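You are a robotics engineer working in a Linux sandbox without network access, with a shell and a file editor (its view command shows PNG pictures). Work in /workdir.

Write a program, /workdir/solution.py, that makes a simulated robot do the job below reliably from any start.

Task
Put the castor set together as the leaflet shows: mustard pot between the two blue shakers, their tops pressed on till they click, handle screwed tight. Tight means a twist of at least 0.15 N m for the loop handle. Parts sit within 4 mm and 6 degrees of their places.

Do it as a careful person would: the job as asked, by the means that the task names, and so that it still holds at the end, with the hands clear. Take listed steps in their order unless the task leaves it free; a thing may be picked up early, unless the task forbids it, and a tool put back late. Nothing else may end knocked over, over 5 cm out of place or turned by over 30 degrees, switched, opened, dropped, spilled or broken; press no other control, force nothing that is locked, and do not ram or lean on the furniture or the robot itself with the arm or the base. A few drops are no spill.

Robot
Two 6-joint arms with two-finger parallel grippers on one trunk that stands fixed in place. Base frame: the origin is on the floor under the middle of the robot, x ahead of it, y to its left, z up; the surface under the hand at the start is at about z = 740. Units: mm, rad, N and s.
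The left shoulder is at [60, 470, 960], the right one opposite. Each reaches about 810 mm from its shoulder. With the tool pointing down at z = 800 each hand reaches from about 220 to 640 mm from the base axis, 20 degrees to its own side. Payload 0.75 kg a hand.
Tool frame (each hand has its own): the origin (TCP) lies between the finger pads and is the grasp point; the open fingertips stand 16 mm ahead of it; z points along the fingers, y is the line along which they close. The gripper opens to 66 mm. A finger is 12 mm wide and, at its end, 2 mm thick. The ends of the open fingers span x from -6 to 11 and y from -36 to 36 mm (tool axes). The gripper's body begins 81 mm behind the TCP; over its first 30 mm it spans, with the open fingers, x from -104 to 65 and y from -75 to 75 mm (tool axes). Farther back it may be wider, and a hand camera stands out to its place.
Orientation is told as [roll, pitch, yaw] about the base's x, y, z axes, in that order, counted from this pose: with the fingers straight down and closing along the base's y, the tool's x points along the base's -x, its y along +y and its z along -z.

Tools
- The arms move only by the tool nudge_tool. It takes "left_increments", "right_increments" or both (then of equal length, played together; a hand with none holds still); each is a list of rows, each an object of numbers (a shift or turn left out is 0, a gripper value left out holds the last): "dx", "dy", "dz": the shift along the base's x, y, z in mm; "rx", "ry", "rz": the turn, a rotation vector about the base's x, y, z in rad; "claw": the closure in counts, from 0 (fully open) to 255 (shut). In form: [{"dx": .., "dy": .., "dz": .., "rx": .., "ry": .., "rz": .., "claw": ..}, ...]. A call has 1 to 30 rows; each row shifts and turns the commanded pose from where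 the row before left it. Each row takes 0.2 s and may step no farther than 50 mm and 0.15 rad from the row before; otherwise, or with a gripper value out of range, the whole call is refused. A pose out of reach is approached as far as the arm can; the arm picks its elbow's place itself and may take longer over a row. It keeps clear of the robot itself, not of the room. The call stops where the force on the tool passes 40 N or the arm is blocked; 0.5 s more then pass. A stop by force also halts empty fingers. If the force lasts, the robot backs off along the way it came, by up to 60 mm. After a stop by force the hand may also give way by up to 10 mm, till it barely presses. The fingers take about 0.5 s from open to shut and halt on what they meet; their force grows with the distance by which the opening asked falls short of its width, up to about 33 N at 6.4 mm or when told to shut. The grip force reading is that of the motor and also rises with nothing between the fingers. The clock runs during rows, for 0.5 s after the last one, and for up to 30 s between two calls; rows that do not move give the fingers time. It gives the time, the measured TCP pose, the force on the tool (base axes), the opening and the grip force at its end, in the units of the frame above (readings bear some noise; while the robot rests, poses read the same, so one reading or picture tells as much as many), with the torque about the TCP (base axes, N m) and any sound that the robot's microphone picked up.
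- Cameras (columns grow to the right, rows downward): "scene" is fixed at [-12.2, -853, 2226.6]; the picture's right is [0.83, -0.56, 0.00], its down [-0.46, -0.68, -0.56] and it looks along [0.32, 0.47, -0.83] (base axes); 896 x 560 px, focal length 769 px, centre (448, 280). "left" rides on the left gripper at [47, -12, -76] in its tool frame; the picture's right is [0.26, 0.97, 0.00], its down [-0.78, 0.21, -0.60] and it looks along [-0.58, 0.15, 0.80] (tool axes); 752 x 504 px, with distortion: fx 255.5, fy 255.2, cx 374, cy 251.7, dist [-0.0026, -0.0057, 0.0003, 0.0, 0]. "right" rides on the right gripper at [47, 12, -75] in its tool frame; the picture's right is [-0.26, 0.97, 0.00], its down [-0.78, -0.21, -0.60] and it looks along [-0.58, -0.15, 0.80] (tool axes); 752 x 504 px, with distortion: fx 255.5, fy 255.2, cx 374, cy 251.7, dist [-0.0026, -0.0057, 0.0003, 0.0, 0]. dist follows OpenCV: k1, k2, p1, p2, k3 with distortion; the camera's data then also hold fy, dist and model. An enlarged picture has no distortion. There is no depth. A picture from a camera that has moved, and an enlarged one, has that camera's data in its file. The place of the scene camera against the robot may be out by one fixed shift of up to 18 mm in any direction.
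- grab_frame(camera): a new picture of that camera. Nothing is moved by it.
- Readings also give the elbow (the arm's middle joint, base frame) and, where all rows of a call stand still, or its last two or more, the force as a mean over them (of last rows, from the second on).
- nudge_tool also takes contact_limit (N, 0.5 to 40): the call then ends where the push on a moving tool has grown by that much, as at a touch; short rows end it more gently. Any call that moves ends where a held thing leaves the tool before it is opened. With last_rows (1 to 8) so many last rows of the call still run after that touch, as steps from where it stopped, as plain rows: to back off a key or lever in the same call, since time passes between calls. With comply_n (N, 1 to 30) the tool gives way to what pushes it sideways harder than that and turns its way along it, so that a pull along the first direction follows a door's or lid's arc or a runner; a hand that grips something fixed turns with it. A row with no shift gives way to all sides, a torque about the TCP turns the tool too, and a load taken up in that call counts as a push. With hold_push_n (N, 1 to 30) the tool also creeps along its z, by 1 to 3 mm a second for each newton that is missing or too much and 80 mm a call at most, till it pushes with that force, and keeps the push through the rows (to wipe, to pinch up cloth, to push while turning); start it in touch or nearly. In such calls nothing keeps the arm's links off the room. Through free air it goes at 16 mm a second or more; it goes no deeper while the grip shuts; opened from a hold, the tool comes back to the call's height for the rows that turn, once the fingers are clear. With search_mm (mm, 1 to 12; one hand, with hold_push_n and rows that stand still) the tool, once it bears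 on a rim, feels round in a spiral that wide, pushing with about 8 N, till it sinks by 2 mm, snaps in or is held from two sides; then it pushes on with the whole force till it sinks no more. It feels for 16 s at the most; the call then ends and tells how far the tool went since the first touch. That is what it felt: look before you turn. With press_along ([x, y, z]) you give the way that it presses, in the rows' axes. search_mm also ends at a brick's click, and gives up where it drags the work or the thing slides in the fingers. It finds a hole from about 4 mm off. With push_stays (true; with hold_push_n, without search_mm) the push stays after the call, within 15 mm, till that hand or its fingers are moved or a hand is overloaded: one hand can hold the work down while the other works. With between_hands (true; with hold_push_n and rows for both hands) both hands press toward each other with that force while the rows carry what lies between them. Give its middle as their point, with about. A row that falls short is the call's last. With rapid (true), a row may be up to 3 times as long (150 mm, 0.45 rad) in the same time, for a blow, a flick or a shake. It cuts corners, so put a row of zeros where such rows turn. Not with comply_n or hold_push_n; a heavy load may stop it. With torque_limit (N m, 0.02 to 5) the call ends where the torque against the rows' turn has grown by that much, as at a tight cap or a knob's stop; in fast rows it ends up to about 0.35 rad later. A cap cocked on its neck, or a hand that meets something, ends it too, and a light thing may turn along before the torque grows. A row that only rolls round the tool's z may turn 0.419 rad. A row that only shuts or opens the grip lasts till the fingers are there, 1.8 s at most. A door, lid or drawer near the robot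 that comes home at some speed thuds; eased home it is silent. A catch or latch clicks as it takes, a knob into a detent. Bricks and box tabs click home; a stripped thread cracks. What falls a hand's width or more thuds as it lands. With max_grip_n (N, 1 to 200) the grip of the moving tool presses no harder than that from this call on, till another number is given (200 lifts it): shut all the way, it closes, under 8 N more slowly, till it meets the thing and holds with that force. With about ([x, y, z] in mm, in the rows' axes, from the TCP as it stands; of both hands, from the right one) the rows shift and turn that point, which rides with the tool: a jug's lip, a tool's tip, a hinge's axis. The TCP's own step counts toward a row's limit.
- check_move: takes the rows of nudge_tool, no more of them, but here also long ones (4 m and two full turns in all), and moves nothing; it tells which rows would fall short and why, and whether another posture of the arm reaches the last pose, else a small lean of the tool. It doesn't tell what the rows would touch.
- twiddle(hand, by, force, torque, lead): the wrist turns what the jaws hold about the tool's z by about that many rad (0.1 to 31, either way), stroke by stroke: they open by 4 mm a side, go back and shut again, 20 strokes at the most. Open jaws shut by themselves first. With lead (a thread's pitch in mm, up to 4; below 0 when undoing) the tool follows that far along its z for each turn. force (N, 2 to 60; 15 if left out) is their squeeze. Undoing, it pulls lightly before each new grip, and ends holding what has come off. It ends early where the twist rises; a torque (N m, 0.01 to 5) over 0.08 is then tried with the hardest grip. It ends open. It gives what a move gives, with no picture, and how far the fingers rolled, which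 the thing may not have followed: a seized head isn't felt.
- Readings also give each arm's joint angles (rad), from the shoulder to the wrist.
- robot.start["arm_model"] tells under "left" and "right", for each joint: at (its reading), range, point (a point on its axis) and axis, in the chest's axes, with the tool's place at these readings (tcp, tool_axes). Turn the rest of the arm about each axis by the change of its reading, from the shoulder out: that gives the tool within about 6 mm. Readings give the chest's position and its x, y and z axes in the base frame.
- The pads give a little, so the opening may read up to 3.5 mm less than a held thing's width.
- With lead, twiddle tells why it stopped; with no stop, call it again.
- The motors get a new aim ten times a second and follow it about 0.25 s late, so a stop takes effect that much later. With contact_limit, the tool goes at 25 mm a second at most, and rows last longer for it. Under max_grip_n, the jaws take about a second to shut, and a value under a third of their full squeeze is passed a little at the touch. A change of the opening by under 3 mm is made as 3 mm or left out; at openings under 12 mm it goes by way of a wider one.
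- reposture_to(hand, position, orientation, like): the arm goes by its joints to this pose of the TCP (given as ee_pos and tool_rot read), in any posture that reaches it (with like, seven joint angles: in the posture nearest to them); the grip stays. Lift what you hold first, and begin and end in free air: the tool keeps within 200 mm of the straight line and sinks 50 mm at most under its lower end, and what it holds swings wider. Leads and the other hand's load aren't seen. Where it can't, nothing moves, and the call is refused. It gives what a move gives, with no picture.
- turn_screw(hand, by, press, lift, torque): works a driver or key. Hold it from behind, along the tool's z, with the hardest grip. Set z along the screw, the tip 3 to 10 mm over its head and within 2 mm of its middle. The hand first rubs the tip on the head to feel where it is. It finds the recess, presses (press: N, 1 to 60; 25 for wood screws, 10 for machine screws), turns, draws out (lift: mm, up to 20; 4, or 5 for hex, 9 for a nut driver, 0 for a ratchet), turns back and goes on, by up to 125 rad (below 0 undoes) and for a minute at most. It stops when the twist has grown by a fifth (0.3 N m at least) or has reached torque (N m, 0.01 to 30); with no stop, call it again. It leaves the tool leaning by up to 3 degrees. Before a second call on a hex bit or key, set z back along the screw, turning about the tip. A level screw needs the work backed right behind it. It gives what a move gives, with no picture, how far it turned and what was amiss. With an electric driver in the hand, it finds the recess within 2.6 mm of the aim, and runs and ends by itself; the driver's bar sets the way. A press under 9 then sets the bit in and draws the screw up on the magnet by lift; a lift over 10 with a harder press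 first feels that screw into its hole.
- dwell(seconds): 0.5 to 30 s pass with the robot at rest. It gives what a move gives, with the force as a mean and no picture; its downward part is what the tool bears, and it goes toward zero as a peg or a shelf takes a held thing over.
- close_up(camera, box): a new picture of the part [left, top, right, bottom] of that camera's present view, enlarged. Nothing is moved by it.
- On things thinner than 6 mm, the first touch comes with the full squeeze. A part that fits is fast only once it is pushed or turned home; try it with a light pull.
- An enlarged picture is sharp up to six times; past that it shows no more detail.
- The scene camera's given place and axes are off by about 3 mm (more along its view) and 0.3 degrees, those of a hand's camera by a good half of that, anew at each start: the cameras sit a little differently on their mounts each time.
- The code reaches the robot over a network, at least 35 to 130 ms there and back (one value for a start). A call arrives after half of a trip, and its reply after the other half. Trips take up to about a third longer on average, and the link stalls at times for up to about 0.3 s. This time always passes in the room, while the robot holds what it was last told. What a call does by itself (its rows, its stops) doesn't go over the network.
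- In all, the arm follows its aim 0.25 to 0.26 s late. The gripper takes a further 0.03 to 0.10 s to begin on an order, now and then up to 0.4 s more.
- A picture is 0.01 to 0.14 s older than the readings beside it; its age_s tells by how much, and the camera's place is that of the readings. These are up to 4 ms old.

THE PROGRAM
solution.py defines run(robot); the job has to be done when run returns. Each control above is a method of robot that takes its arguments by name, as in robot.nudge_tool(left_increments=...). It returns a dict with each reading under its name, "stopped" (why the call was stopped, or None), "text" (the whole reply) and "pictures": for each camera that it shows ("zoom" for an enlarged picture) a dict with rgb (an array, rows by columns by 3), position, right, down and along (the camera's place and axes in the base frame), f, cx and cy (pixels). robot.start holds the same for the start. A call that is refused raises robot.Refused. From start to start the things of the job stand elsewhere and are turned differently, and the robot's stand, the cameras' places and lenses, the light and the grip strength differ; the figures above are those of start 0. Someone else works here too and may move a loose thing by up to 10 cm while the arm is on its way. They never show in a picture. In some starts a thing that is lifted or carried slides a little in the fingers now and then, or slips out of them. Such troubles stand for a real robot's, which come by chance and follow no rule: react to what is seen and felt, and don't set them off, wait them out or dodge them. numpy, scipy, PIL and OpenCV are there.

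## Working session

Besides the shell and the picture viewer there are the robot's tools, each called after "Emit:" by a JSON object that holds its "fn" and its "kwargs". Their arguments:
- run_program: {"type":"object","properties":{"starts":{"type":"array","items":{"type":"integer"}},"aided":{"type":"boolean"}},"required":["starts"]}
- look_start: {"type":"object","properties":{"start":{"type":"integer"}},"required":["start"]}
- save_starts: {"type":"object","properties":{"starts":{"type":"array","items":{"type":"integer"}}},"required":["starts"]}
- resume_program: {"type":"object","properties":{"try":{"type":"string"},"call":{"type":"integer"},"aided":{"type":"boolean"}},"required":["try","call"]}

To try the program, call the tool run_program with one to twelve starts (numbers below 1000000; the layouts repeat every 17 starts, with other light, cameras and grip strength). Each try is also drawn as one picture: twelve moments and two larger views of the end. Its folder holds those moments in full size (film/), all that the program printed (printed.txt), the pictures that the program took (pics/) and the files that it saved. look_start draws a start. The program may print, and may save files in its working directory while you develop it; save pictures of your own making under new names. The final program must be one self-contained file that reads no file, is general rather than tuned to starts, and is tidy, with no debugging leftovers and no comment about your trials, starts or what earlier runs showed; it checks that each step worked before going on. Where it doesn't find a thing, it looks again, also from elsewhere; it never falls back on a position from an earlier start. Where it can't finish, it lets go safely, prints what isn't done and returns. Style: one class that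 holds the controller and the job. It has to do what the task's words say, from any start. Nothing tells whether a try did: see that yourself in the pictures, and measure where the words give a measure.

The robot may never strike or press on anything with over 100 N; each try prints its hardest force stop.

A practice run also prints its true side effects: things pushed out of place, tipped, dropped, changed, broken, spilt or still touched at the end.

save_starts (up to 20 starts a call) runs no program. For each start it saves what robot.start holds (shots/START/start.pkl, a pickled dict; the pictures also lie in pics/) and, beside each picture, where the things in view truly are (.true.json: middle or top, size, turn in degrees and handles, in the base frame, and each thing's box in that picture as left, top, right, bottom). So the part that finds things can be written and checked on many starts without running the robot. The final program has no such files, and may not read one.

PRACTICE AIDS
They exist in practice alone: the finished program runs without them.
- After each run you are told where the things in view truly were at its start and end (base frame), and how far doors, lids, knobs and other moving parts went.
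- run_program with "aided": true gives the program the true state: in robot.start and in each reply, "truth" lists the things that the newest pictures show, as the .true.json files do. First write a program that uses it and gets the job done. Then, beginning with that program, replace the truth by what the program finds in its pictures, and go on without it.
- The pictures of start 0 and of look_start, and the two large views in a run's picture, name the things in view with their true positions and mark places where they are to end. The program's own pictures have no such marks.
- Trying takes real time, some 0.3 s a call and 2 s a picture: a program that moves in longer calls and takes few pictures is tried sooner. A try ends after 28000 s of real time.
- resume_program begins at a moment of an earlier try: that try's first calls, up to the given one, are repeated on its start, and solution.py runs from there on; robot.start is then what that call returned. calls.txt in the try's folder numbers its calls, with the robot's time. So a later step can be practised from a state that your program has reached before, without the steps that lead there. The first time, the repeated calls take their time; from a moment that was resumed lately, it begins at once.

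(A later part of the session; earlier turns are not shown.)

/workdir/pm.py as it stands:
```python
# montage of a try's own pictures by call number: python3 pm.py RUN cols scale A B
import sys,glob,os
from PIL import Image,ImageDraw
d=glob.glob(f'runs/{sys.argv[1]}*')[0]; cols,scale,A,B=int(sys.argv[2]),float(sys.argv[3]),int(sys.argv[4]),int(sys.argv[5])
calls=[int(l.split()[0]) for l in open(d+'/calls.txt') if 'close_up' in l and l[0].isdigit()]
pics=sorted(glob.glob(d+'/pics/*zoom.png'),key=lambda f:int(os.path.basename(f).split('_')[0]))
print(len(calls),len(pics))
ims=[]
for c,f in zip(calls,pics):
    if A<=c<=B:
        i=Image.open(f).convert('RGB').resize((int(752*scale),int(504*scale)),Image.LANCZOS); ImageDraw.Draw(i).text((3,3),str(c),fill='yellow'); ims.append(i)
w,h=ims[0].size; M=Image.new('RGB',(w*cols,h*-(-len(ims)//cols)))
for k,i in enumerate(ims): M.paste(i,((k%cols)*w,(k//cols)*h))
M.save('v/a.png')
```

```bash
cd /workdir; cat src/55_plan*; cat src/10_head*
```

```text
# ---------------------------------------------------------------- planning grasps and ways

PAD = np.array([1.5, 0.0, 8.0])  # the point between the fingers at which parts are held
AZIMUTHS = np.radians(np.arange(0, 360, 15))
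ALL_ROUND, EDGE_ON = np.radians(np.arange(0, 360, 5)), np.radians([90, 270])
LOOP_MIDDLE, LOOP_TOP = 90.5, 108.0
FAR = 715.0  # from this distance on, a shoulder's choice of grasps gets narrow

# Where a part can be gripped: the height on its axis, its width there, from which sides, and at what cost.
GRIPS = {"stand": [(33, 20, ALL_ROUND, 0)],
         "frame": [(18, 23, ALL_ROUND, 0)],
         "cruet": [(50, 39, ALL_ROUND, 0), (82, 19, ALL_ROUND, 0), (22, 39, ALL_ROUND, 0), (12, 39, ALL_ROUND, 0.7)],
         "shaker": [(48, 39, ALL_ROUND, 0), (18, 39, ALL_ROUND, 2)],
         "pot": [(51, 39, ALL_ROUND, 0), (18, 39, ALL_ROUND, 2)],
         "stopper": [(30, 18, ALL_ROUND, 0), (6, 11, ALL_ROUND, 2)],
         "top": [(11, 30, ALL_ROUND, 0)],
         "lid": [(26, 14, ALL_ROUND, 0), (8, 38, ALL_ROUND, 2)],
         "handle": [(LOOP_MIDDLE, 46, EDGE_ON, 0), (33, 15, ALL_ROUND, 0)]}


def grasps(hold, azimuths):
    """Poses of the tool in a part's axes; at no pitch it comes down along the part's axis."""
    return shift(hold.height * Z) @ spin(Z, azimuths) @ spin(Y, hold.pitch) @ TOOL_DOWN @ shift(-PAD - hold.short * Z)


def new_place(pose, rise=25.0, cost=0.0, seat=None):
    """A pose for a part, with the height from which it comes down there."""
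    return Record(pose=pose, rise=rise, cost=cost, seat=seat)


def posture_costs(arm, poses):
    """How awkward tool poses are for an arm; out of reach or in the table they cost without end."""
    q = joints_for(arm, poses)
    margins = np.minimum(q - JOINT_LOW, JOINT_HIGH - q).min(-1)
    lowest = (poses[..., 2, :3] @ BODY_CORNERS.T).min(-1) + poses[..., 2, 3]
    costs = (0.6 * (1 + poses[..., 2, 2]) + 3 * poses[..., 2, 1] ** 2 + 30 * np.maximum(1.15 - q[..., 2], 0) ** 3
             + 8 * np.maximum(0.3 - margins, 0) ** 2 + 150 * np.maximum(0.02 - margins, 0))
    return np.where((margins > 0) & (poses[..., 2, 2] < 0.1) & (lowest > TABLE_TOP + 5), costs, np.inf)


def working_costs(arm, poses, opening, place, things, supports):
    """What it costs to work at tool poses, with the ways there and back and the room that is left."""
    ways = [poses @ shift(-back * Z) for back in (0, 15, 35, 60)]
    ways += [shift(share * place.rise * Z) @ poses for share in (0.5, 1)]
    ways = np.array(ways)
    costs = posture_costs(arm, ways).max(0)
    good = np.isfinite(costs)
    if not good.any():
        return costs
    points = carry(ways[:, good], hand_points(opening))
    loose = np.where(np.arange(points.shape[2]) < 2 * len(FINGER_POINTS), 0, 6)
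    gaps = (np.minimum(clearance(things, points, 15), clearance(supports, points, 15) + 3) - loose).min((0, 2))
    costs[good] += np.where(gaps > 2, np.square(np.maximum(7 - gaps, 0) / 4), np.inf)
    return costs


def picking_costs(hold, part, rise, things, supports):
    """What it costs to pick a part up with a hold, from each of its sides; it should not blind the camera."""
    tools = part.pose @ grasps(hold, hold.sides)
    costs = working_costs(hold.arm, tools, hold.width + 12, new_place(part.pose, rise), things, supports)
    for opening, least in ((hold.width + 10, 1), (hold.width, -1.5)):
        good = np.flatnonzero(np.isfinite(costs))
        costs[good[clearance([part], carry(tools[good], hand_points(opening)), 5).min(1) < least]] = np.inf
    return costs + (30 - clearance([part], place_of(tools @ hold.arm.mount), 30)) / 10


def holds_for(arms, part):
    """Each arm with each grip on a part at many pitches; those like a hold that has failed are in doubt.

    A far part also gets the holds that reach it at finer pitches, and with the fingers' very tips.
    """
    holds, usual = [], [(pitch, 0) for pitch in range(-150, 151, 10)]
    far = min(length(middle_of(part) - arm.shoulder) for arm in arms) > FAR
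    finer = list(product(np.arange(-148.5, 150, 3), (0, 4.5))) if far else []
    for arm, (height, width, sides, cost), (pitch, short) in product(arms, GRIPS[part.kind], usual + finer):
        hold = Record(arm=arm, height=height, width=width, sides=sides, pitch=np.radians(pitch), short=short)
        hold.doubt = cost + 0.3 * short + 0.5 * sum(
            plan.arm is arm and plan.height == height and abs(plan.pitch - hold.pitch) < 0.2 for plan in part.failed)
        hold.guess = posture_costs(arm, part.pose @ grasps(hold, sides)).min()
        if np.isfinite(hold.guess) or (pitch, short) in usual:
            holds.append(hold)
    return holds


def plan_move(arms, part, goals, stages, things, supports):
    """The first move of the cheapest chain that brings a part to a goal, by way of up to two stages.

    What a hold costs at a place is first guessed from the posture alone, and worked out fully only
    when a chain that uses it is the best so far.
    """
    rise = max([25] + [goal.rise for goal in goals if length(place_of(goal.pose) - place_of(part.pose)) < 45])
    places = [new_place(part.pose, rise)] + goals + stages
    is_goal = [0 < number <= len(goals) for number in range(len(places))]
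    holds = holds_for(arms, part)
    poses = np.array([place.pose for place in places])[1:, None]
    costs = np.column_stack([
        hold.doubt + np.r_[hold.guess, posture_costs(hold.arm, poses @ grasps(hold, AZIMUTHS)).min(1)]
        for hold in holds])
    extras, best_poses = np.array([np.inf] + [place.cost for place in places[1:]]), {}
    while True:
        to_go = [np.where(is_goal, 0, np.inf)]
        for _ in range(2):
            onward = (costs + (extras + to_go[-1])[:, None]).min(0)
            to_go.append(np.minimum(to_go[0], (costs + onward).min(1)))
        chain, here = [], 0
        while not is_goal[here]:
            totals = costs[here] + costs + (extras + to_go.pop())[:, None]
            if np.isinf(totals.min()):
                return None
            there, number = np.unravel_index(totals.argmin(), totals.shape)
            chain, here = chain + [(here, number), (there, number)], there
        unknown = [link for link in chain if link not in best_poses]
        if not unknown:
            (_, number), (there, _) = chain[:2]
            return Record(part=part, place=places[there], grasp=inverse(part.pose) @ best_poses[chain[0]],
                          put=best_poses[chain[1]], cost=sum(costs[link] + places[link[0]].cost / 2 for link in chain),
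                          moves=len(chain) // 2, rise=rise, gap=holds[number].width + 12, **vars(holds[number]))
        here, number = unknown[0]
        hold, place = holds[number], places[here]
        tools = place.pose @ grasps(hold, AZIMUTHS if here else hold.sides)
        options = (working_costs(hold.arm, tools, hold.width + 8, place, things, supports) if here
                   else picking_costs(hold, part, rise, things, supports))
        costs[here, number], best_poses[here, number] = options.min() + hold.doubt, tools[options.argmin()]


def plan_stroke(arms, handle, things):
    """A flat grasp of the seated handle's loop from which the wrist can roll on by half a turn."""
    plans, top = [], place_of(handle.pose, LOOP_TOP * Z)
    for arm, tilt in product(arms, np.arange(0, 0.7, 0.05)):
        poses = radial_pose(arm, top, tilt, np.radians(np.arange(0, 360, 2)))
        rolls = joints_for(arm, poses)[:, 5]
        square = np.abs(poses[:, :3, 1] @ handle.pose[:3, 0]) + (rolls < -2.8) + (rolls > 0.4)
        pose = poses[square.argmin()] @ shift(-X)
        sweep = min(np.pi, 2.8 - joints_for(arm, pose)[5])
        ways = pose @ spin(Z, np.linspace(0, sweep, 9))
        if clearance(things, carry(ways, hand_points(30))).min() > 5:
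            cost = posture_costs(arm, radial_pose(arm, top, tilt) @ shift(np.outer([0, -45], Z))).max() + 3 * tilt
            plans.append(Record(arm=arm, part=handle, grasp=inverse(handle.pose) @ pose, width=8, gap=26,
                                sweep=sweep, cost=cost))
    return cheapest(plans, "no hand can turn the handle")


def cheapest(plans, complaint):
    if not any(np.isfinite(plan.cost) for plan in plans):
        raise RuntimeError(complaint)
    return min(plans, key=lambda plan: plan.cost)


def find_way(arm, goal, things):
    """Joint readings that lead an arm and its load to a goal, lifted on the way as far as needed."""
    points = hand_points(arm.opening)
    if arm.held:
        points = np.r_[points, carry(arm.grip, arm.held.solid.edges[::len(arm.held.solid.edges) // 300 + 1, 0])]
    ends = tool_pose(arm, np.array([arm.q, goal]))
    end_gaps = clearance(things, carry(ends, points), 25).min(1)

    def is_clear(a, b):
        poses = tool_pose(arm, np.linspace(a, b, int(np.abs(b - a) @ [30, 30, 25, 10, 12, 6]) + 2))
        needed = (end_gaps - 1.5 + 0.15 * length(place_of(poses)[:, None] - place_of(ends))).min(1)
        return (clearance(things, carry(poses, points), 25).min(1) >= np.minimum(needed, 22)).all()

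    lifts = np.outer([0, 0.1, 0.2, 0.35, 0.55], -np.eye(6)[1])
    detours = lifts[3] + np.random.default_rng(0).normal(size=(25, 6)) * [0.15, 0.1, 0.25, 0.1, 0.25, 0.1]
    for offsets in (lifts, np.r_[lifts, detours]):
        exits, entries = ([end] + [q for q in np.clip(end + offsets[1:], JOINT_LOW, JOINT_HIGH) if is_clear(end, q)][:6]
                          for end in (arm.q, goal))
        for a, b in sorted(product(exits, entries), key=lambda pair: length(pair[0] - arm.q) + length(pair[1] - goal)):
            if is_clear(a, b):
                return [q for q in (a, b) if q is not arm.q and q is not goal] + [goal]
    return None

"""Puts the castor set together in the order of its leaflet.

The program first calibrates both arms and all cameras from pictures of the room. It finds each
part by fitting its known shape to the edges in several pictures, plans a grasp that also suits the
part's seat, measures the part again between the fingers, sets it in by touch and looks whether it
sits right. Units: mm, rad, N.
"""
import re
from contextlib import suppress
from copy import copy
from itertools import combinations, product
from types import SimpleNamespace as Record

import cv2
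import numpy as np
from scipy.ndimage import map_coordinates
from scipy.spatial import ConvexHull
from scipy.spatial.transform import Rotation

cv2.setNumThreads(1)
X, Y, Z = np.eye(3)


# ---------------------------------------------------------------- poses (4 x 4 matrices)

def dot(a, b):
    return np.einsum("...i,...i->...", a, b)


def length(v):
    return np.sqrt(dot(v, v))


def unit(v):
    return v / np.maximum(length(v), 1e-9)[..., None]


def shift(v):
    v = np.asarray(v, float)
    pose = np.zeros(v.shape[:-1] + (4, 4)) + np.eye(4)
    pose[..., :3, 3] = v
    return pose


def turn(rotvec, about=(0, 0, 0)):
    rotvec = np.asarray(rotvec, float)
    pose = shift(np.zeros(rotvec.shape))
    matrices = Rotation.from_rotvec(rotvec.reshape(-1, 3)).as_matrix()
    pose[..., :3, :3] = matrices.reshape(rotvec.shape + (3,))
    pose[..., :3, 3] = about - pose[..., :3, :3] @ np.asarray(about, float)
    return pose


def spin(axis, angle):
    return turn(np.multiply.outer(angle, axis))


def inverse(pose):
    return np.linalg.inv(pose)


def carry(pose, points):
    """Points moved by a pose, or by each of several poses."""
    if pose.ndim == 2 and points.size:
        return cv2.transform(points.reshape(1, -1, 3), pose[:3]).reshape(points.shape)
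    return points @ np.swapaxes(pose[..., :3, :3], -1, -2) + pose[..., None, :3, 3]


def place_of(pose, point=(0, 0, 0)):
    return pose[..., :3, :3] @ np.asarray(point, float) + pose[..., :3, 3]


def rotvec_of(pose):
    return Rotation.from_matrix(pose[:3, :3]).as_rotvec()


def step_between(a, b):
    """Shift and rotation vector, in base axes, that lead from pose a to pose b."""
    return np.r_[place_of(b) - place_of(a), rotvec_of(b @ inverse(a))]


def stepped(pose, step):
    return shift(step[:3]) @ turn(step[3:], place_of(pose)) @ pose


def arc(a, b):
    """The shortest rotation vector that takes direction a to direction b."""
    axis = np.cross(a, b)
    return unit(axis) * np.arctan2(np.linalg.norm(axis), np.dot(a, b))


def tilt_of(pose):
    return np.arccos(np.clip(pose[..., 2, 2], -1, 1))


def heading(v):
    return np.arctan2(v[..., 1], v[..., 0])


def wrap(angle):
    return (angle + np.pi) % (2 * np.pi) - np.pi
```

```bash
cd /workdir; cat src/60_motion*; cat drop.py; cat lg
```

```text
PATIENCE = 150  # how many steps the job may take; one that fails counts as several
THREAD = 6 * np.pi  # about how far the handle turns till it is tight


class CastorSet:
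    """The controller of the two arms, and the job. A step that fails raises RuntimeError."""

    def __init__(self, robot):
        self.robot, self.reply = robot, robot.start
        self.arms = {hand: new_arm(hand, robot.start) for hand in ("left", "right")}
        pictures = robot.start["pictures"]
        given = camera_pose(pictures["scene"])
        self.scene = Record(given=given, pose=given, errors=np.zeros(6))
        self.lenses = {name: dict(f=data["f"], centre=np.array([data["cx"], data["cy"]]) - 0.5,
                                  size=np.array(data["rgb"].shape[1::-1]), clear=None)
                       for name, data in pictures.items()}
        self.parts = [new_part(kind) for kind in LEAFLET_ORDER]
        self.stand, self.handle, self.at_hand = self.parts[0], self.parts[-1], None
        self.room, self.ground, self.preparations, self.turned, self.tight = [], None, 0, 0.0, False
        self.patience, self.chance = PATIENCE, np.random.default_rng(0)

    def other(self, arm):
        return next(other for other in self.arms.values() if other is not arm)

    def things(self, *left_out):
        """The room and the parts, where they were last seen, but not those held or left out."""
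        left_out += tuple(arm.held for arm in self.arms.values())
        return self.room + [part for part in self.parts if not any(part is out for out in left_out)]

    def lost(self):
        return [part for part in self.parts if part.lost]

    def seated(self):
        return [part for part in self.parts if part.seat]

    # ------------------------------------------------------------ moving

    def call(self, name, **arguments):
        """Calls a control and takes over its readings."""
        reply = getattr(self.robot, name)(**arguments)
        for hand, arm in self.arms.items():
            if hand + "_ee_pos" in reply:
                arm.q = backward(shift(-arm.shoulder) @ read_pose(reply, hand))
                arm.opening = reply[hand + "_width"]
                self.reply = reply
            if arm.held:
                arm.held.pose = tool_pose(arm) @ arm.grip
        if self.at_hand and re.search("heard:.*(snap|click)", reply.get("text", "")):
            self.at_hand.clicked = True
        return reply

    def command(self, arm, aims, **options):
        """Sends rows that take the joints' aim through some values."""
        steps = []
        for aim in aims + 2 * aims[-1:]:
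            step = step_between(forward(arm.aim), forward(aim))
            count = int(max(length(step[:3]) / 49, length(step[3:]) / 0.148)) + 1
            steps += [step / count] * count
            arm.aim = aim
        rows = [dict(zip(("dx", "dy", "dz", "rx", "ry", "rz"), step.tolist())) for step in steps]
        arm.parked = False
        for first in range(0, len(rows), 30):
            reply = self.call("nudge_tool", **{arm.hand + "_increments": rows[first:first + 30]}, **options)
            if reply["stopped"]:
                arm.slack = np.zeros(6)
                arm.aim = aim_for(arm.q, arm.slack)
                raise RuntimeError(f"the {arm.hand} arm was stopped: {reply['stopped']}")

    def drive(self, arm, path, touching=False):
        """Runs through joint readings, leading each joint by what friction holds it back."""
        aims, here, driven = [arm.aim], arm.q, np.zeros(6, bool)
        for q in path:
            moving = np.abs(q - here) > 0.001
            arm.slack = np.where(moving, np.sign(q - here), arm.slack)
            here, driven = np.where(moving, q, here), driven | moving
            aims.append(np.where(moving, aim_for(here, arm.slack), aims[-1]))
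        self.command(arm, aims[1:])
        if not touching:
            arm.aim = np.where(driven, aim_for(arm.q, arm.slack), arm.aim)

    def swing(self, arm, corners, pace=1.3):
        """Goes through free air by straight moves of the joints."""
        path = []
        for start, goal in zip([arm.q] + corners, corners):
            poses = tool_pose(arm, np.linspace(start, goal, 9))
            way = sum(length(step_between(a, b).reshape(2, 3)) for a, b in zip(poses, poses[1:]))
            path += [start + share * (goal - start) for share in eased(int(max(way / [32, 0.1]) / pace) + 2)]
        self.drive(arm, path)

    def travel(self, arm, pose):
        """Goes to a pose round all that is known, parking the other arm if that is in the way."""
        other, goal = self.other(arm), joints_for(arm, pose)
        if joint_margin(arm, pose) < 0:
            raise RuntimeError(f"a pose is out of the {arm.hand} arm's reach")
        near = clearance(obstacles_of(other), carry(pose, hand_points(arm.opening))).min() < 25
        corners = None if near else find_way(arm, goal, self.things() + obstacles_of(other))
        if corners is None and not (other.parked or other.held):
            self.park(other)
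            corners = find_way(arm, goal, self.things() + obstacles_of(other))
        if corners is None:
            raise RuntimeError(f"there is no clear way for the {arm.hand} arm")
        self.swing(arm, corners, 0.9 if arm.held else 1.3)

    def park(self, arm):
        if not arm.parked:
            goal = joints_for(arm, radial_pose(arm, arm.shoulder + [240, 40 * arm.side, 60], 0.2, -0.8 * arm.side))
            corners = find_way(arm, goal, self.things() + obstacles_of(self.other(arm)))
            self.swing(arm, corners or [arm.q - [0, 0.35, 0, 0, 0, 0], goal])
            arm.parked = True

    def slide(self, arm, pose, stride=10.0, touching=False):
        """Goes to a pose along a straight line."""
        start = tool_pose(arm)
        step = step_between(start, pose)
        count = int(max(length(step[:3]) / stride, length(step[3:]) / 0.06)) + 1
        path = [arm.q]
        for share in eased(count):
            q = joints_for(arm, stepped(start, share * step))
            if np.abs(q - path[-1]).max() > 0.35 or (q - JOINT_LOW < -0.06).any() or (q - JOINT_HIGH > 0.02).any():
                break
            path.append(q)
        self.drive(arm, path, touching)

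    def settle(self, arm, pose, point=PAD, tolerance=0.6, tries=7):
        """Brings a point of the tool exactly to its place, using as few joints as will do."""
        def miss(q):
            now = tool_pose(arm, q)
            offset = place_of(pose, point) - place_of(now, point)
            return np.r_[offset * [1, 1, 0.35], rotvec_of(pose @ inverse(now)) * [35, 35, 15]]

        for attempt in range(tries):
            error = miss(arm.q)
            if length(error) < tolerance:
                break
            slopes = np.column_stack([(error - miss(arm.q + 0.001 * e)) / 0.001 for e in np.eye(6)])
            options = []
            for used in np.array(list(product([0, 1], repeat=6))[1:]):
                change = np.linalg.lstsq(slopes * used, error, rcond=0.01)[0]
                scatter = slopes * used * (0.0007 + 0.1 * DEAD_BAND)
                options.append((((error - slopes @ change) ** 2).sum() + (scatter ** 2).sum(), change))
            change = min(options, key=lambda option: option[0])[1]
            change = np.where(np.abs(change) > 0.0003, change + np.sign(change) * 0.0007, 0)
            slack = np.where(change, np.sign(change), arm.slack)
            self.command(arm, [arm.aim + (1.0 if attempt < 2 else 0.8) * (change + (slack - arm.slack) * DEAD_BAND)])
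            arm.slack = slack
        if length(miss(arm.q)) > 2 * tolerance + 0.5:
            self.push(arm, tool_pose(arm), 0, point)
        arm.aim = aim_for(arm.q, arm.slack)
        self.log("settled", attempt, length(miss(arm.q)), place_of(tool_pose(arm), point) - place_of(pose, point))

    def push(self, arm, pose, force, point):
        """Aims the joints so that a point of the tool, at a pose, presses straight down with a force."""
        down = -jacobian(arm, point)[2]
        arm.slack = np.sign(down) * (np.abs(down) > 40) * (force > 0)
        aim = aim_for(joints_for(arm, pose), arm.slack) + force * down / STIFFNESS
        count = int(np.abs(aim - arm.aim).max() / 0.008) + 1
        if count > 60:
            raise RuntimeError(f"the {arm.hand} arm cannot press here")
        self.command(arm, list(np.linspace(arm.aim, aim, count + 1)[1:]))

    def set_jaws(self, arm, opening, force=200):
        """Opens the fingers to a width, or with none shuts them with a force."""
        claw = int(np.clip(round(255 * (1 - opening / FULL_OPENING)), 0, 255))
        self.call("nudge_tool", **{arm.hand + "_increments": [{"claw": claw}, {"dz": 0.0}]}, max_grip_n=force)

# parts dropped at random in the middle of the job: is there a plan?
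from dry import *
TILTS={'cruet':[1.57],'shaker':[1.57,1.57,3.14],'pot':[1.57,1.57,3.14],'stopper':[1.62],'top':[1.6,3.14,0],'lid':[2.1,0.87,0],'handle':[1.66]}
for seed in range(int(sys.argv[1]),int(sys.argv[2])):
    r=np.random.default_rng(seed); L=r.choice([0,1,2,5,7,10,13,14,15,16]); d=state(L); n=r.integers(2,13)
    for p in d.parts[1:n]:
        seat=d.seats_for(p.kind)[0]; p.pose=seat.host.pose@seat.pose; p.seat=seat
    p=d.parts[n]; home=middle_of(p)
    for q in d.parts[n+1:]:
        if q.kind==p.kind: seat=d.seats_for(q.kind)[0]; q.pose=seat.host.pose@seat.pose; q.seat=seat
    for k in range(200):
        spot=home+r.uniform()*(place_of(d.stand.pose)-home)+[*r.normal(size=2)*60,0]; t=r.choice(TILTS[p.kind])
        p.pose=lay_down(p.solid,(shift(spot)@spin(Z,r.uniform(0,7))@spin(Y,t)@spin(Z,np.pi/2)@shift(-p.solid.middle))[None],d.ground)[0]
        if np.ptp(ground_height(d.ground,hull_of(p)))<2 and clearance(d.loose_things(p),carry(p.pose,p.solid.edges[:,0])).min()>0.5 and place_of(inverse(d.room[1].pose),middle_of(p))[0]<-20: break
    else: continue
    gaps='set %d'%clearance([d.stand],hull_of(p),99).min(),'edge %d'%(np.abs(place_of(inverse(d.room[0].pose),middle_of(p))[1])-130)
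    info=(seed,L,p.kind,round(np.degrees(t)),middle_of(p).round(),*gaps); out=[]
    try:
        for k in range(7):
            plan=d.plan(p.kind); q=plan.part; q.pose=plan.put@inverse(plan.grasp); out.append('%s%.1f'%(q.kind[:2],plan.cost))
            if plan.place.seat: break
            if tilt_of(q.pose)<.8: q.pose=lay_down(q.solid,shift([place_of(q.pose)]),d.ground)[0]
        else: out.append('LOOP')
    except RuntimeError: out.append('FAIL')
    print(*info,*out,flush=True)
    if out[-1]=='FAIL' and len(sys.argv)>3:
        H=holds_for(d.arms.values(),p); fmt=lambda h,c:'%s%d/%d:%.1f'%(h.arm.hand[0],round(np.degrees(h.pitch)),h.height,c)
        for name,th in (('all',d.loose_things(p)),('none',[])):
            o=[fmt(h,c) for h in H if np.isfinite(c:=picking_costs(h,p,25,th,d.supports()).min())]; print('   pick',name,*o[:16])
            if o: break
        seat=d.seats_for(p.kind)[0]
        for name,pl in [('seat',new_place(seat.host.pose@seat.pose,35))]+[('stage',s) for s in d.stages_for(p)[:3]]:
            print('   put',name,round(np.degrees(tilt_of(pl.pose))),*[fmt(h,c) for h in H if abs(h.pitch)>1.2 and np.isfinite(c:=working_costs(h.arm,pl.pose@grasps(h,AZIMUTHS),h.width+8,pl,d.loose_things(p),d.supports()).min())][:24])
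#!/bin/bash
# lg RUN : main comments of calls.log; lg RUN A B : all lines from call A to call B; lg RUN s : summary
for f in $(ls /workdir/runs/$1*/calls.log); do
if [ -z "$2" ]; then grep -E "#|stop|lick|thud|crack" $f | grep -vE "#   view|settled|unchecked|# found|CHECKP" | cut -c4-${W:-200}
elif [ "$2" = s ]; then echo "== $f $(grep -E '^[0-9]+ nudge' $f | tail -1 | cut -d' ' -f1,4) $(grep CHECKP $f | tail -1| cut -d' ' -f8-)"; awk '/^[0-9]/{n=$1} /TROUBLE|RIM|doubt|thud|crack|stopped/{print n, $0}' $f | cut -c1-${W:-170} | head -${H:-14}; tail -1 $(dirname $f)/printed.txt
else awk -v a=$2 -v b=$3 '/^[0-9]/{n=$1} n>=a&&n<=b' $f | grep -v " pic " | cut -c1-${W:-260}; fi
done
```

```bash
cd /workdir; ./lg 040_start88 s | cut -c1-200 | tail -70; python3 pm.py 040_start73 3 0.55 995 1007
```

```text
== /workdir/runs/040_start88/calls.log 772 1241.2 cpu 111 MB 397 19:08
94    # doubt pot right 0.08 330 [-0.3  1.  -0.1] [93, 94]
634    # TROUBLE the lid is no longer where it was 
652    # TROUBLE no hand can bring the lid to its seat 
674    # TROUBLE no hand can bring the lid to its seat 
689    # TROUBLE no hand can bring the lid to its seat 
703    # TROUBLE no hand can bring the lid to its seat 
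722    # TROUBLE no hand can bring the lid to its seat 
738    # TROUBLE no hand can bring the lid to its seat 
753    # TROUBLE no hand can bring the lid to its seat 
767    # TROUBLE no hand can bring the lid to its seat 
Not done: the lid is not in its seat; the handle is not in its seat; the handle is not tight
277 277
```

View /workdir/v/a.png

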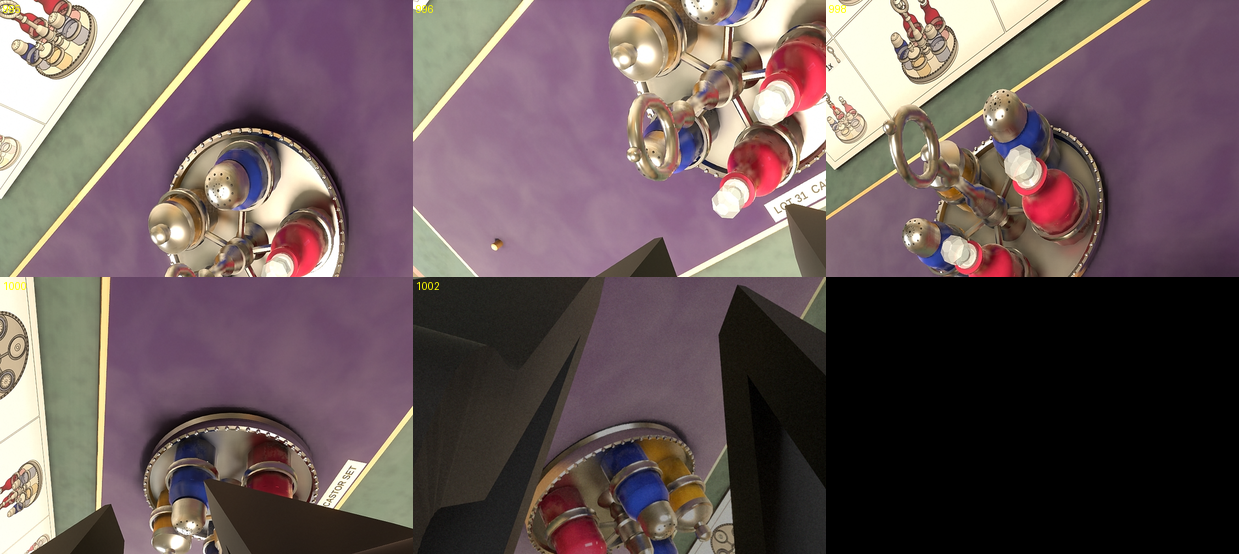

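```bash
cd /workdir; ls runs/040_start88 | head -40; ls runs/040_start88/film; ls runs/040_start73/film; cat src/65_look*
```

```text
calls.log
calls.txt
film
film.png
pics
printed.txt
solution.py
state_188.pkl
state_218.pkl
state_255.pkl
state_297.pkl
state_332.pkl
state_370.pkl
state_407.pkl
state_450.pkl
state_490.pkl
state_536.pkl
state_582.pkl
state_629.pkl
state_652.pkl
state_674.pkl
state_689.pkl
state_703.pkl
state_722.pkl
state_738.pkl
state_753.pkl
state_767.pkl
views
00_0s.png
01_39s.png
02_83s.png
03_138s.png
04_223s.png
05_318s.png
06_395s.png
07_549s.png
08_753s.png
09_935s.png
10_1096s.png
11_1241s.png
00_0s.png
01_40s.png
02_102s.png
03_185s.png
04_262s.png
05_361s.png
06_556s.png
07_766s.png
08_949s.png
09_1109s.png
10_1366s.png
11_1522s.png
    # ------------------------------------------------------------ taking pictures

    def picture(self, camera, box=None):
        """A picture of a camera, or of a part of its view, with the camera's true pose."""
        box = [0, 0, *self.lenses[camera]["size"]] if box is None else box
        data = self.call("close_up", camera=camera, box=[int(v) for v in box])["pictures"]["zoom"]
        view = Record(camera=camera, rgb=np.ascontiguousarray(data["rgb"]), f=data["f"], features=None,
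                      centre=np.array([data["cx"], data["cy"]]) - 0.5, pose=self.scene.pose, clear=None)
        if camera in self.arms:
            arm = self.arms[camera]
            view.q = backward(shift(-arm.shoulder) @ camera_pose(data) @ inverse(arm.given_mount))
            view.pose = tool_pose(arm, view.q) @ arm.mount
        view.size, view.blockers = np.array(view.rgb.shape[1::-1]), self.lens(camera).blockers
        view.clear = clear_pixels(view)
        return prepare_edges(view)

    def lens(self, camera):
        """A camera's whole view as it is now, with the pieces of the robot that can be in its way."""
        own = self.arms.get(camera)
        pose = tool_pose(own) @ own.mount if own else self.scene.pose
        pieces = [piece for arm in self.arms.values() if arm is not own for piece in arm_pieces(arm)]
        blockers = planes_of(pieces, 2, pose)
        if own:
            blockers += planes_of(finger_pieces(own.opening), 0.8, own.mount)
        return Record(pose=pose, blockers=blockers, **self.lenses[camera])

    def tiles(self, camera, spots, grain):
        """Enlarged pictures, of about grain mm a pixel, of those spots that a camera sees now."""
        lens, views = self.lens(camera), []
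        pixels, depth = project(lens, spots[in_sight(lens, spots)])
        while len(pixels):
            windows = np.clip(np.outer(lens.f * grain / depth, lens.size), lens.size / 6, lens.size)
            inside = (np.abs(pixels - pixels[:, None]) < 0.43 * windows[:, None]).all(-1)
            best = np.argmax(inside @ (1 / inside.sum(0)))
            if views and inside[best].sum() < 5:
                break
            middle = (pixels[inside[best]].min(0) + pixels[inside[best]].max(0)) / 2
            corner = np.clip(middle - windows[best] / 2, 0, lens.size - windows[best])
            views.append(self.picture(camera, [*corner, *(corner + windows[best])]))
            pixels, depth = pixels[~inside[best]], depth[~inside[best]]
        return views

    def open_to(self, eye, spots, ignored):
        """Which spots no known thing hides from an eye."""
        steps = np.minimum(np.r_[4:160:6, 160:560:16], length(eye - spots)[:, None])
        sight = spots[:, None] + unit(eye - spots)[:, None] * steps[..., None]
        return clearance(self.things(*ignored, *self.lost()), sight, 0).min(1) > -0.5

    def glance(self, spots, ignored=(), cameras=("left", "right", "scene")):
        """One picture of some spots from each camera that sees a good part of them as it stands."""
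        views = []
        for camera in cameras:
            lens = self.lens(camera)
            seen = in_sight(lens, spots) & self.open_to(place_of(lens.pose), spots, ignored)
            pixels, depth = project(lens, spots[seen])
            if seen.mean() > 0.25 and depth.mean() / lens.f / 6 < 0.6:
                share = np.clip(max((np.ptp(pixels, axis=0) + 16 * lens.f / depth.min()) / lens.size),
                                max(0.17 * lens.f / depth.mean(), 1 / 6), 1)
                corner = np.clip((pixels.min(0) + pixels.max(0) - share * lens.size) / 2, 0, (1 - share) * lens.size)
                views.append(self.picture(camera, [*corner, *(corner + share * lens.size)]))
        return views

    def lasting_obstacles(self, arm):
        """All things, and the other arm if it holds a part and so cannot make way."""
        return self.things() + (obstacles_of(self.other(arm)) if self.other(arm).held else [])

    def viewpoints(self, arm, spots, grain, ignored, count):
        """Free poses of a hand, each with the directions from which its camera sees some spots."""
        other, chance = self.other(arm), self.chance
        targets = spots[chance.integers(len(spots), size=2000)] + chance.normal(size=(2000, 3)) * [30, 30, 0]
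        aims = turn(chance.normal(size=(2000, 3)) * [0.45, 0.45, 0]) @ spin(Z, chance.uniform(-3, 3, 2000)) @ TOOL_DOWN
        backs = chance.uniform([-180, -60, -900 * grain], [-30, 60, -330 * grain], (2000, 3))
        poses = shift(targets) @ aims @ shift(backs * [-1, 1, 1])
        floor = 45 + np.clip(hull_of(self.handle)[:, 2].max(), 885, 940) if self.lost() else 870
        poses = poses[(joint_margin(arm, poses) > 0.1) & (poses[:, 2, 3] > floor)][:2 * count]
        gaps = clearance(self.lasting_obstacles(arm), carry(poses, hand_points(arm.opening)[::3]), 36)
        poses = poses[gaps.min(1) > 35][:count]
        fingers = planes_of(finger_pieces(arm.opening), 2, arm.mount)
        beyond, options = planes_of(arm_pieces(other) if other.held else [], 2, np.eye(4)), []
        for pose in poses:
            lens = Record(pose=pose @ arm.mount, **self.lenses[arm.hand])
            lens.blockers, eye = fingers + [planes @ lens.pose for planes in beyond], place_of(lens.pose)
            seen = in_sight(lens, spots) & (length(spots - eye) < 1250 * grain)
            seen[seen] = self.open_to(eye, spots[seen], ignored)
            options.append((arm, pose, unit(eye - spots) * seen[:, None]))
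        return options

    def look_around(self, spots, wanted, views, ignored=(), grain=0.45, tiled=True):
        """Adds pictures of the free hands to some views till spots have been seen from several sides."""
        views, options = list(views), None
        while True:
            covered = {}
            for view in views:
                eye = tuple(place_of(view.pose).round())
                covered[eye] = covered.get(eye, False) | in_sight(view, spots)
            sights = [unit(eye - spots) * (seen & self.open_to(eye, spots, ignored))[:, None]
                      for eye, seen in covered.items()]
            need = np.clip(wanted - sum(dot(sight, sight) for sight in sights) + np.zeros(len(spots)), 0, 2)
            if need.mean() < 0.05:
                return views
            if options is None:
                options = [option for arm in self.arms.values() if not arm.held
                           for option in self.viewpoints(arm, spots, grain, ignored, 150 if tiled else 80)]
            gains = [0.0]
            for arm, pose, sight in options:
                nearest = np.max([dot(sight, other) for other in sights] + [0 * need], 0)
                novelty = np.clip(np.arccos(nearest.clip(0, 1)) / (0.4 if tiled else 0.9), 0, 1)
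                effort = np.abs(joints_for(arm, pose) - arm.q).max() + 2 * arm.parked
                gains.append(np.mean(need * length(sight) * novelty) / (1 + 0.1 * effort))
            if max(gains) < (0.05 if tiled else 0.2):
                return views
            arm, pose, sight = options.pop(np.argmax(gains) - 1)
            if find_way(arm, joints_for(arm, pose), self.lasting_obstacles(arm)):
                self.travel(arm, pose)
                views += (self.tiles(arm.hand, spots[need * length(sight) > 0.01], grain) if tiled
                          else self.glance(spots, ignored, [arm.hand]))

    def observe(self, spots, ignored=(), sides=0):
        """Close pictures of some spots, for which free hands come if more sides are wanted or none is seen."""
        views = self.glance(spots, ignored)
        return self.look_around(spots, sides if views else max(sides, 1.6), views, ignored, 0.3, tiled=False)

    # ------------------------------------------------------------ finding things

    def calibration_views(self):
        """Shows each hand camera the room from nine postures."""
        for hand, arm in self.arms.items():
            self.park(arm)
            tool = read_pose(self.call("dwell", seconds=2), hand)
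            arm.given_mount = inverse(tool) @ camera_pose(self.call("grab_frame", camera=hand)["pictures"][hand])
            set_errors(arm, arm.errors)
        views = [self.picture("scene")]
        for arm in self.arms.values():
            for inward, radius, height, tilt, roll, lean in CALIBRATION_POSTURES:
                bearing = -arm.side * inward
                position = arm.shoulder + [radius * np.cos(bearing), radius * np.sin(bearing), height]
                self.swing(arm, [joints_for(arm, radial_pose(arm, position, tilt, arm.side * roll, arm.side * lean))])
                views.append(self.picture(arm.hand))
            self.park(arm)
        return views

    def find_room(self, views):
        """Finds the board and the leaflet."""
        for view in views:
            prepare_search(view, view.clear)
        self.room = [find_flat(BOARD, views, (430, -250, -1.85), (640, 250, -1.3), BOARD_TOP),
                     find_flat(LEAFLET, views, (600, -350, -0.4), (850, 350, 0.4), BOARD_TOP - 1),
                     Record(solid=FURNITURE, pose=np.eye(4))]

    def level(self, views):
        """Turns and lifts the calibration so that the board lies level at its height."""
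        board, leaflet = (fit(thing, views, [], [3, 3, 3, 0.01, 0.004, 0.004], (2, 1.2, 0.8, 0.5))
                          for thing in self.room[:2])
        flat = shift([*place_of(board.pose)[:2], BOARD_TOP]) @ spin(Z, heading(board.pose[:3, 0]))
        level = flat @ inverse(board.pose)
        for item in [board, leaflet, self.scene] + views:
            item.pose = level @ item.pose
        for arm in self.arms.values():
            arm.base = level @ arm.base
        self.ground = ground_of(self.room)

    def spots_near_board(self, spacing, margin):
        x, y = np.mgrid[-420 - margin:421 + margin:spacing, -130 - margin:131 + margin:spacing]
        return carry(self.room[0].pose, np.dstack([x, y, 0.0 * x]).reshape(-1, 3))

    def survey(self):
        """Calibrates the robot and finds the room and the parts."""
        wide = self.calibration_views()
        for tolerance in (0.2, 0.012):
            calibrate(self.arms, self.scene, wide, tolerance)
        self.find_room(wide)
        for view in wide:
            del view.rgb, view.ridges, view.gaps, view.clear
        spots = self.spots_near_board(40, 100)
        views = self.look_around(spots, 3.5, self.tiles("scene", spots, 0.5))
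        calibrate(self.arms, self.scene, wide + views, 0.008)
        self.level(views)
        self.locate(views, self.spots_near_board(5, 145))

    def locate(self, views, spots):
        """Finds lost parts: where they were, in a seat, or around some spots."""
        if any(part.lost for part in [self.stand] + self.seated()):
            self.follow_stand(views, spots)
        for part in self.lost():
            places = [seat.host.pose @ seat.pose for seat in self.seats_for(part.kind) if not part.seat]
            places += [part.pose] if part is self.handle else []
            angles = np.arange(0, np.pi, 0.45) if part.solid.turns[2] else [0]
            others = self.things(part, *[other for other in self.lost() if not other.seat])
            options = [measure(Record(solid=part.solid, pose=pose), views, others, self.ground)
                       for pose in [part.pose] + [place @ spin(Z, angle) for place in places for angle in angles]]
            best = max(options, key=lambda option: option.score * (1.1 if option is options[0] else 1))
            self.log("where it was", part.kind, *[option.score for option in options]) if options[0].score or part.pose[2, 3] else None
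            if best.score > (LEAST_SCORE if part.seat or part is self.stand else SURE_SCORE):
                part.pose = best.pose
                part.lost = not (self.note_seat(part) or part is self.stand or fits_in(part, self.things(*self.lost())))
        loose = [part for part in self.lost() if part is not self.stand]
        for found in find_parts([part.kind for part in loose], views, self.things(*loose), spots):
            part = min((part for part in self.lost() if part.kind == found.kind), key=lambda part: bool(part.seat))
            part.pose, part.seat, part.lost = found.pose, None, False
            self.log("found", part.kind, found.score, middle_of(part), np.degrees(tilt_of(part.pose)), self.true(part))

    def follow_stand(self, views, spots):
        """Shifts and turns the stand and its load, first as one, till they match the pictures."""
        stand, load = self.stand, [self.stand] + self.seated()
        others = self.things(*load, *self.lost())
        places = [stand.pose] + [found.pose for found in find_parts(["stand"], views, others, spots)]
        for view in views:
            prepare_search(view, view.clear)
        poses = np.concatenate([place @ spin(Z, np.radians(np.arange(0, 360, 3))) for place in places])
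        for spread in (2.0, 1.0, 0.5, 0.0):
            rates = np.mean([rate(part.solid, poses @ inverse(stand.pose) @ part.pose, views, 3.0) for part in load], 0)
            x, y, angle = spread * self.chance.normal(size=(3, 100)) * (np.arange(100) > 0)
            poses = poses[rates.argmax()] @ shift(np.c_[x, y, 0 * x]) @ spin(Z, angle / 60)
        move = poses[0] @ inverse(stand.pose)
        self.log("follow", len(places), rates.max(), step_between(stand.pose, poses[0])[:3], np.degrees(rotvec_of(move)[2]), self.true(stand))
        for part in load if rates.max() > LEAST_RATE else []:
            part.pose = move @ part.pose
        for part in load[1:]:
            spread = [1.5, 1.5, 0.3, 0, 0, part.solid.turns[2]]
            seen = refit(copy(part), showing(views, part), self.things(part), spread)
            if seen.score > SURE_SCORE and seen.evidence > 3 * part.solid.radius:
                part.pose = seen.pose

    def look_for_lost(self):
        """Searches round the places where parts were lost, and then farther and farther out."""
        x, y = np.mgrid[195:900:5, -760:761:5].reshape(2, -1)
        fine = np.c_[x, y, 0.0 * x + BOARD_TOP]
        for reach in (135, 270, 2000):
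            near = np.any([length((fine - middle_of(part))[:, :2]) < reach for part in self.lost()], 0)
            near = near & (np.abs(y - self.room[0].pose[1, 3]) < 600)
            if near.any():
                spots = fine[near & (x % 40 == 0) & (y % 40 == 0)] + 8 * Z
                spots = np.concatenate([spots] + [hull_of(part)[::8] for part in self.lost() if part.seat])
                self.locate(self.look_around(spots, 3.5, self.tiles("scene", spots, 0.5)), fine[near])
        if self.lost():
            self.patience -= 35
            raise RuntimeError(f"the {self.lost()[0].kind} is nowhere to be seen")

    def review(self):
        """Checks the parts that the cameras see as they stand, and finds those that have moved."""
        unchecked = [part for part in self.parts if not part.lost]
        for camera in ("scene", "right", "left"):
            lens = self.lens(camera)
            eye = place_of(lens.pose)
            shown = [part for part in unchecked if length(middle_of(part) - eye) < 3 * lens.f
                     and np.mean(in_sight(lens, hull_of(part)) & self.open_to(eye, hull_of(part), [part])) > 0.55]
            views = self.tiles(camera, np.concatenate([hull_of(part)[::4] for part in shown]), 0.6) if shown else []
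            for part in shown:
                spread = 0.7 * np.r_[1, 1, 0.5, part.solid.turns / 2]
                seen = refit(copy(part), showing(views, part), self.things(part), spread)
                if seen.evidence > 3 * part.solid.radius:
                    part.lost = seen.score < FAINT_SCORE or length(middle_of(seen) - middle_of(part)) > 5
                    unchecked = [other for other in unchecked if other is not part]
                    if part.lost: self.log("doubt", part.kind, camera, seen.score, int(seen.evidence), middle_of(seen) - middle_of(part), [view.n for view in views])
        self.log("unchecked", *[part.kind for part in unchecked])
        self.look_for_lost()
```

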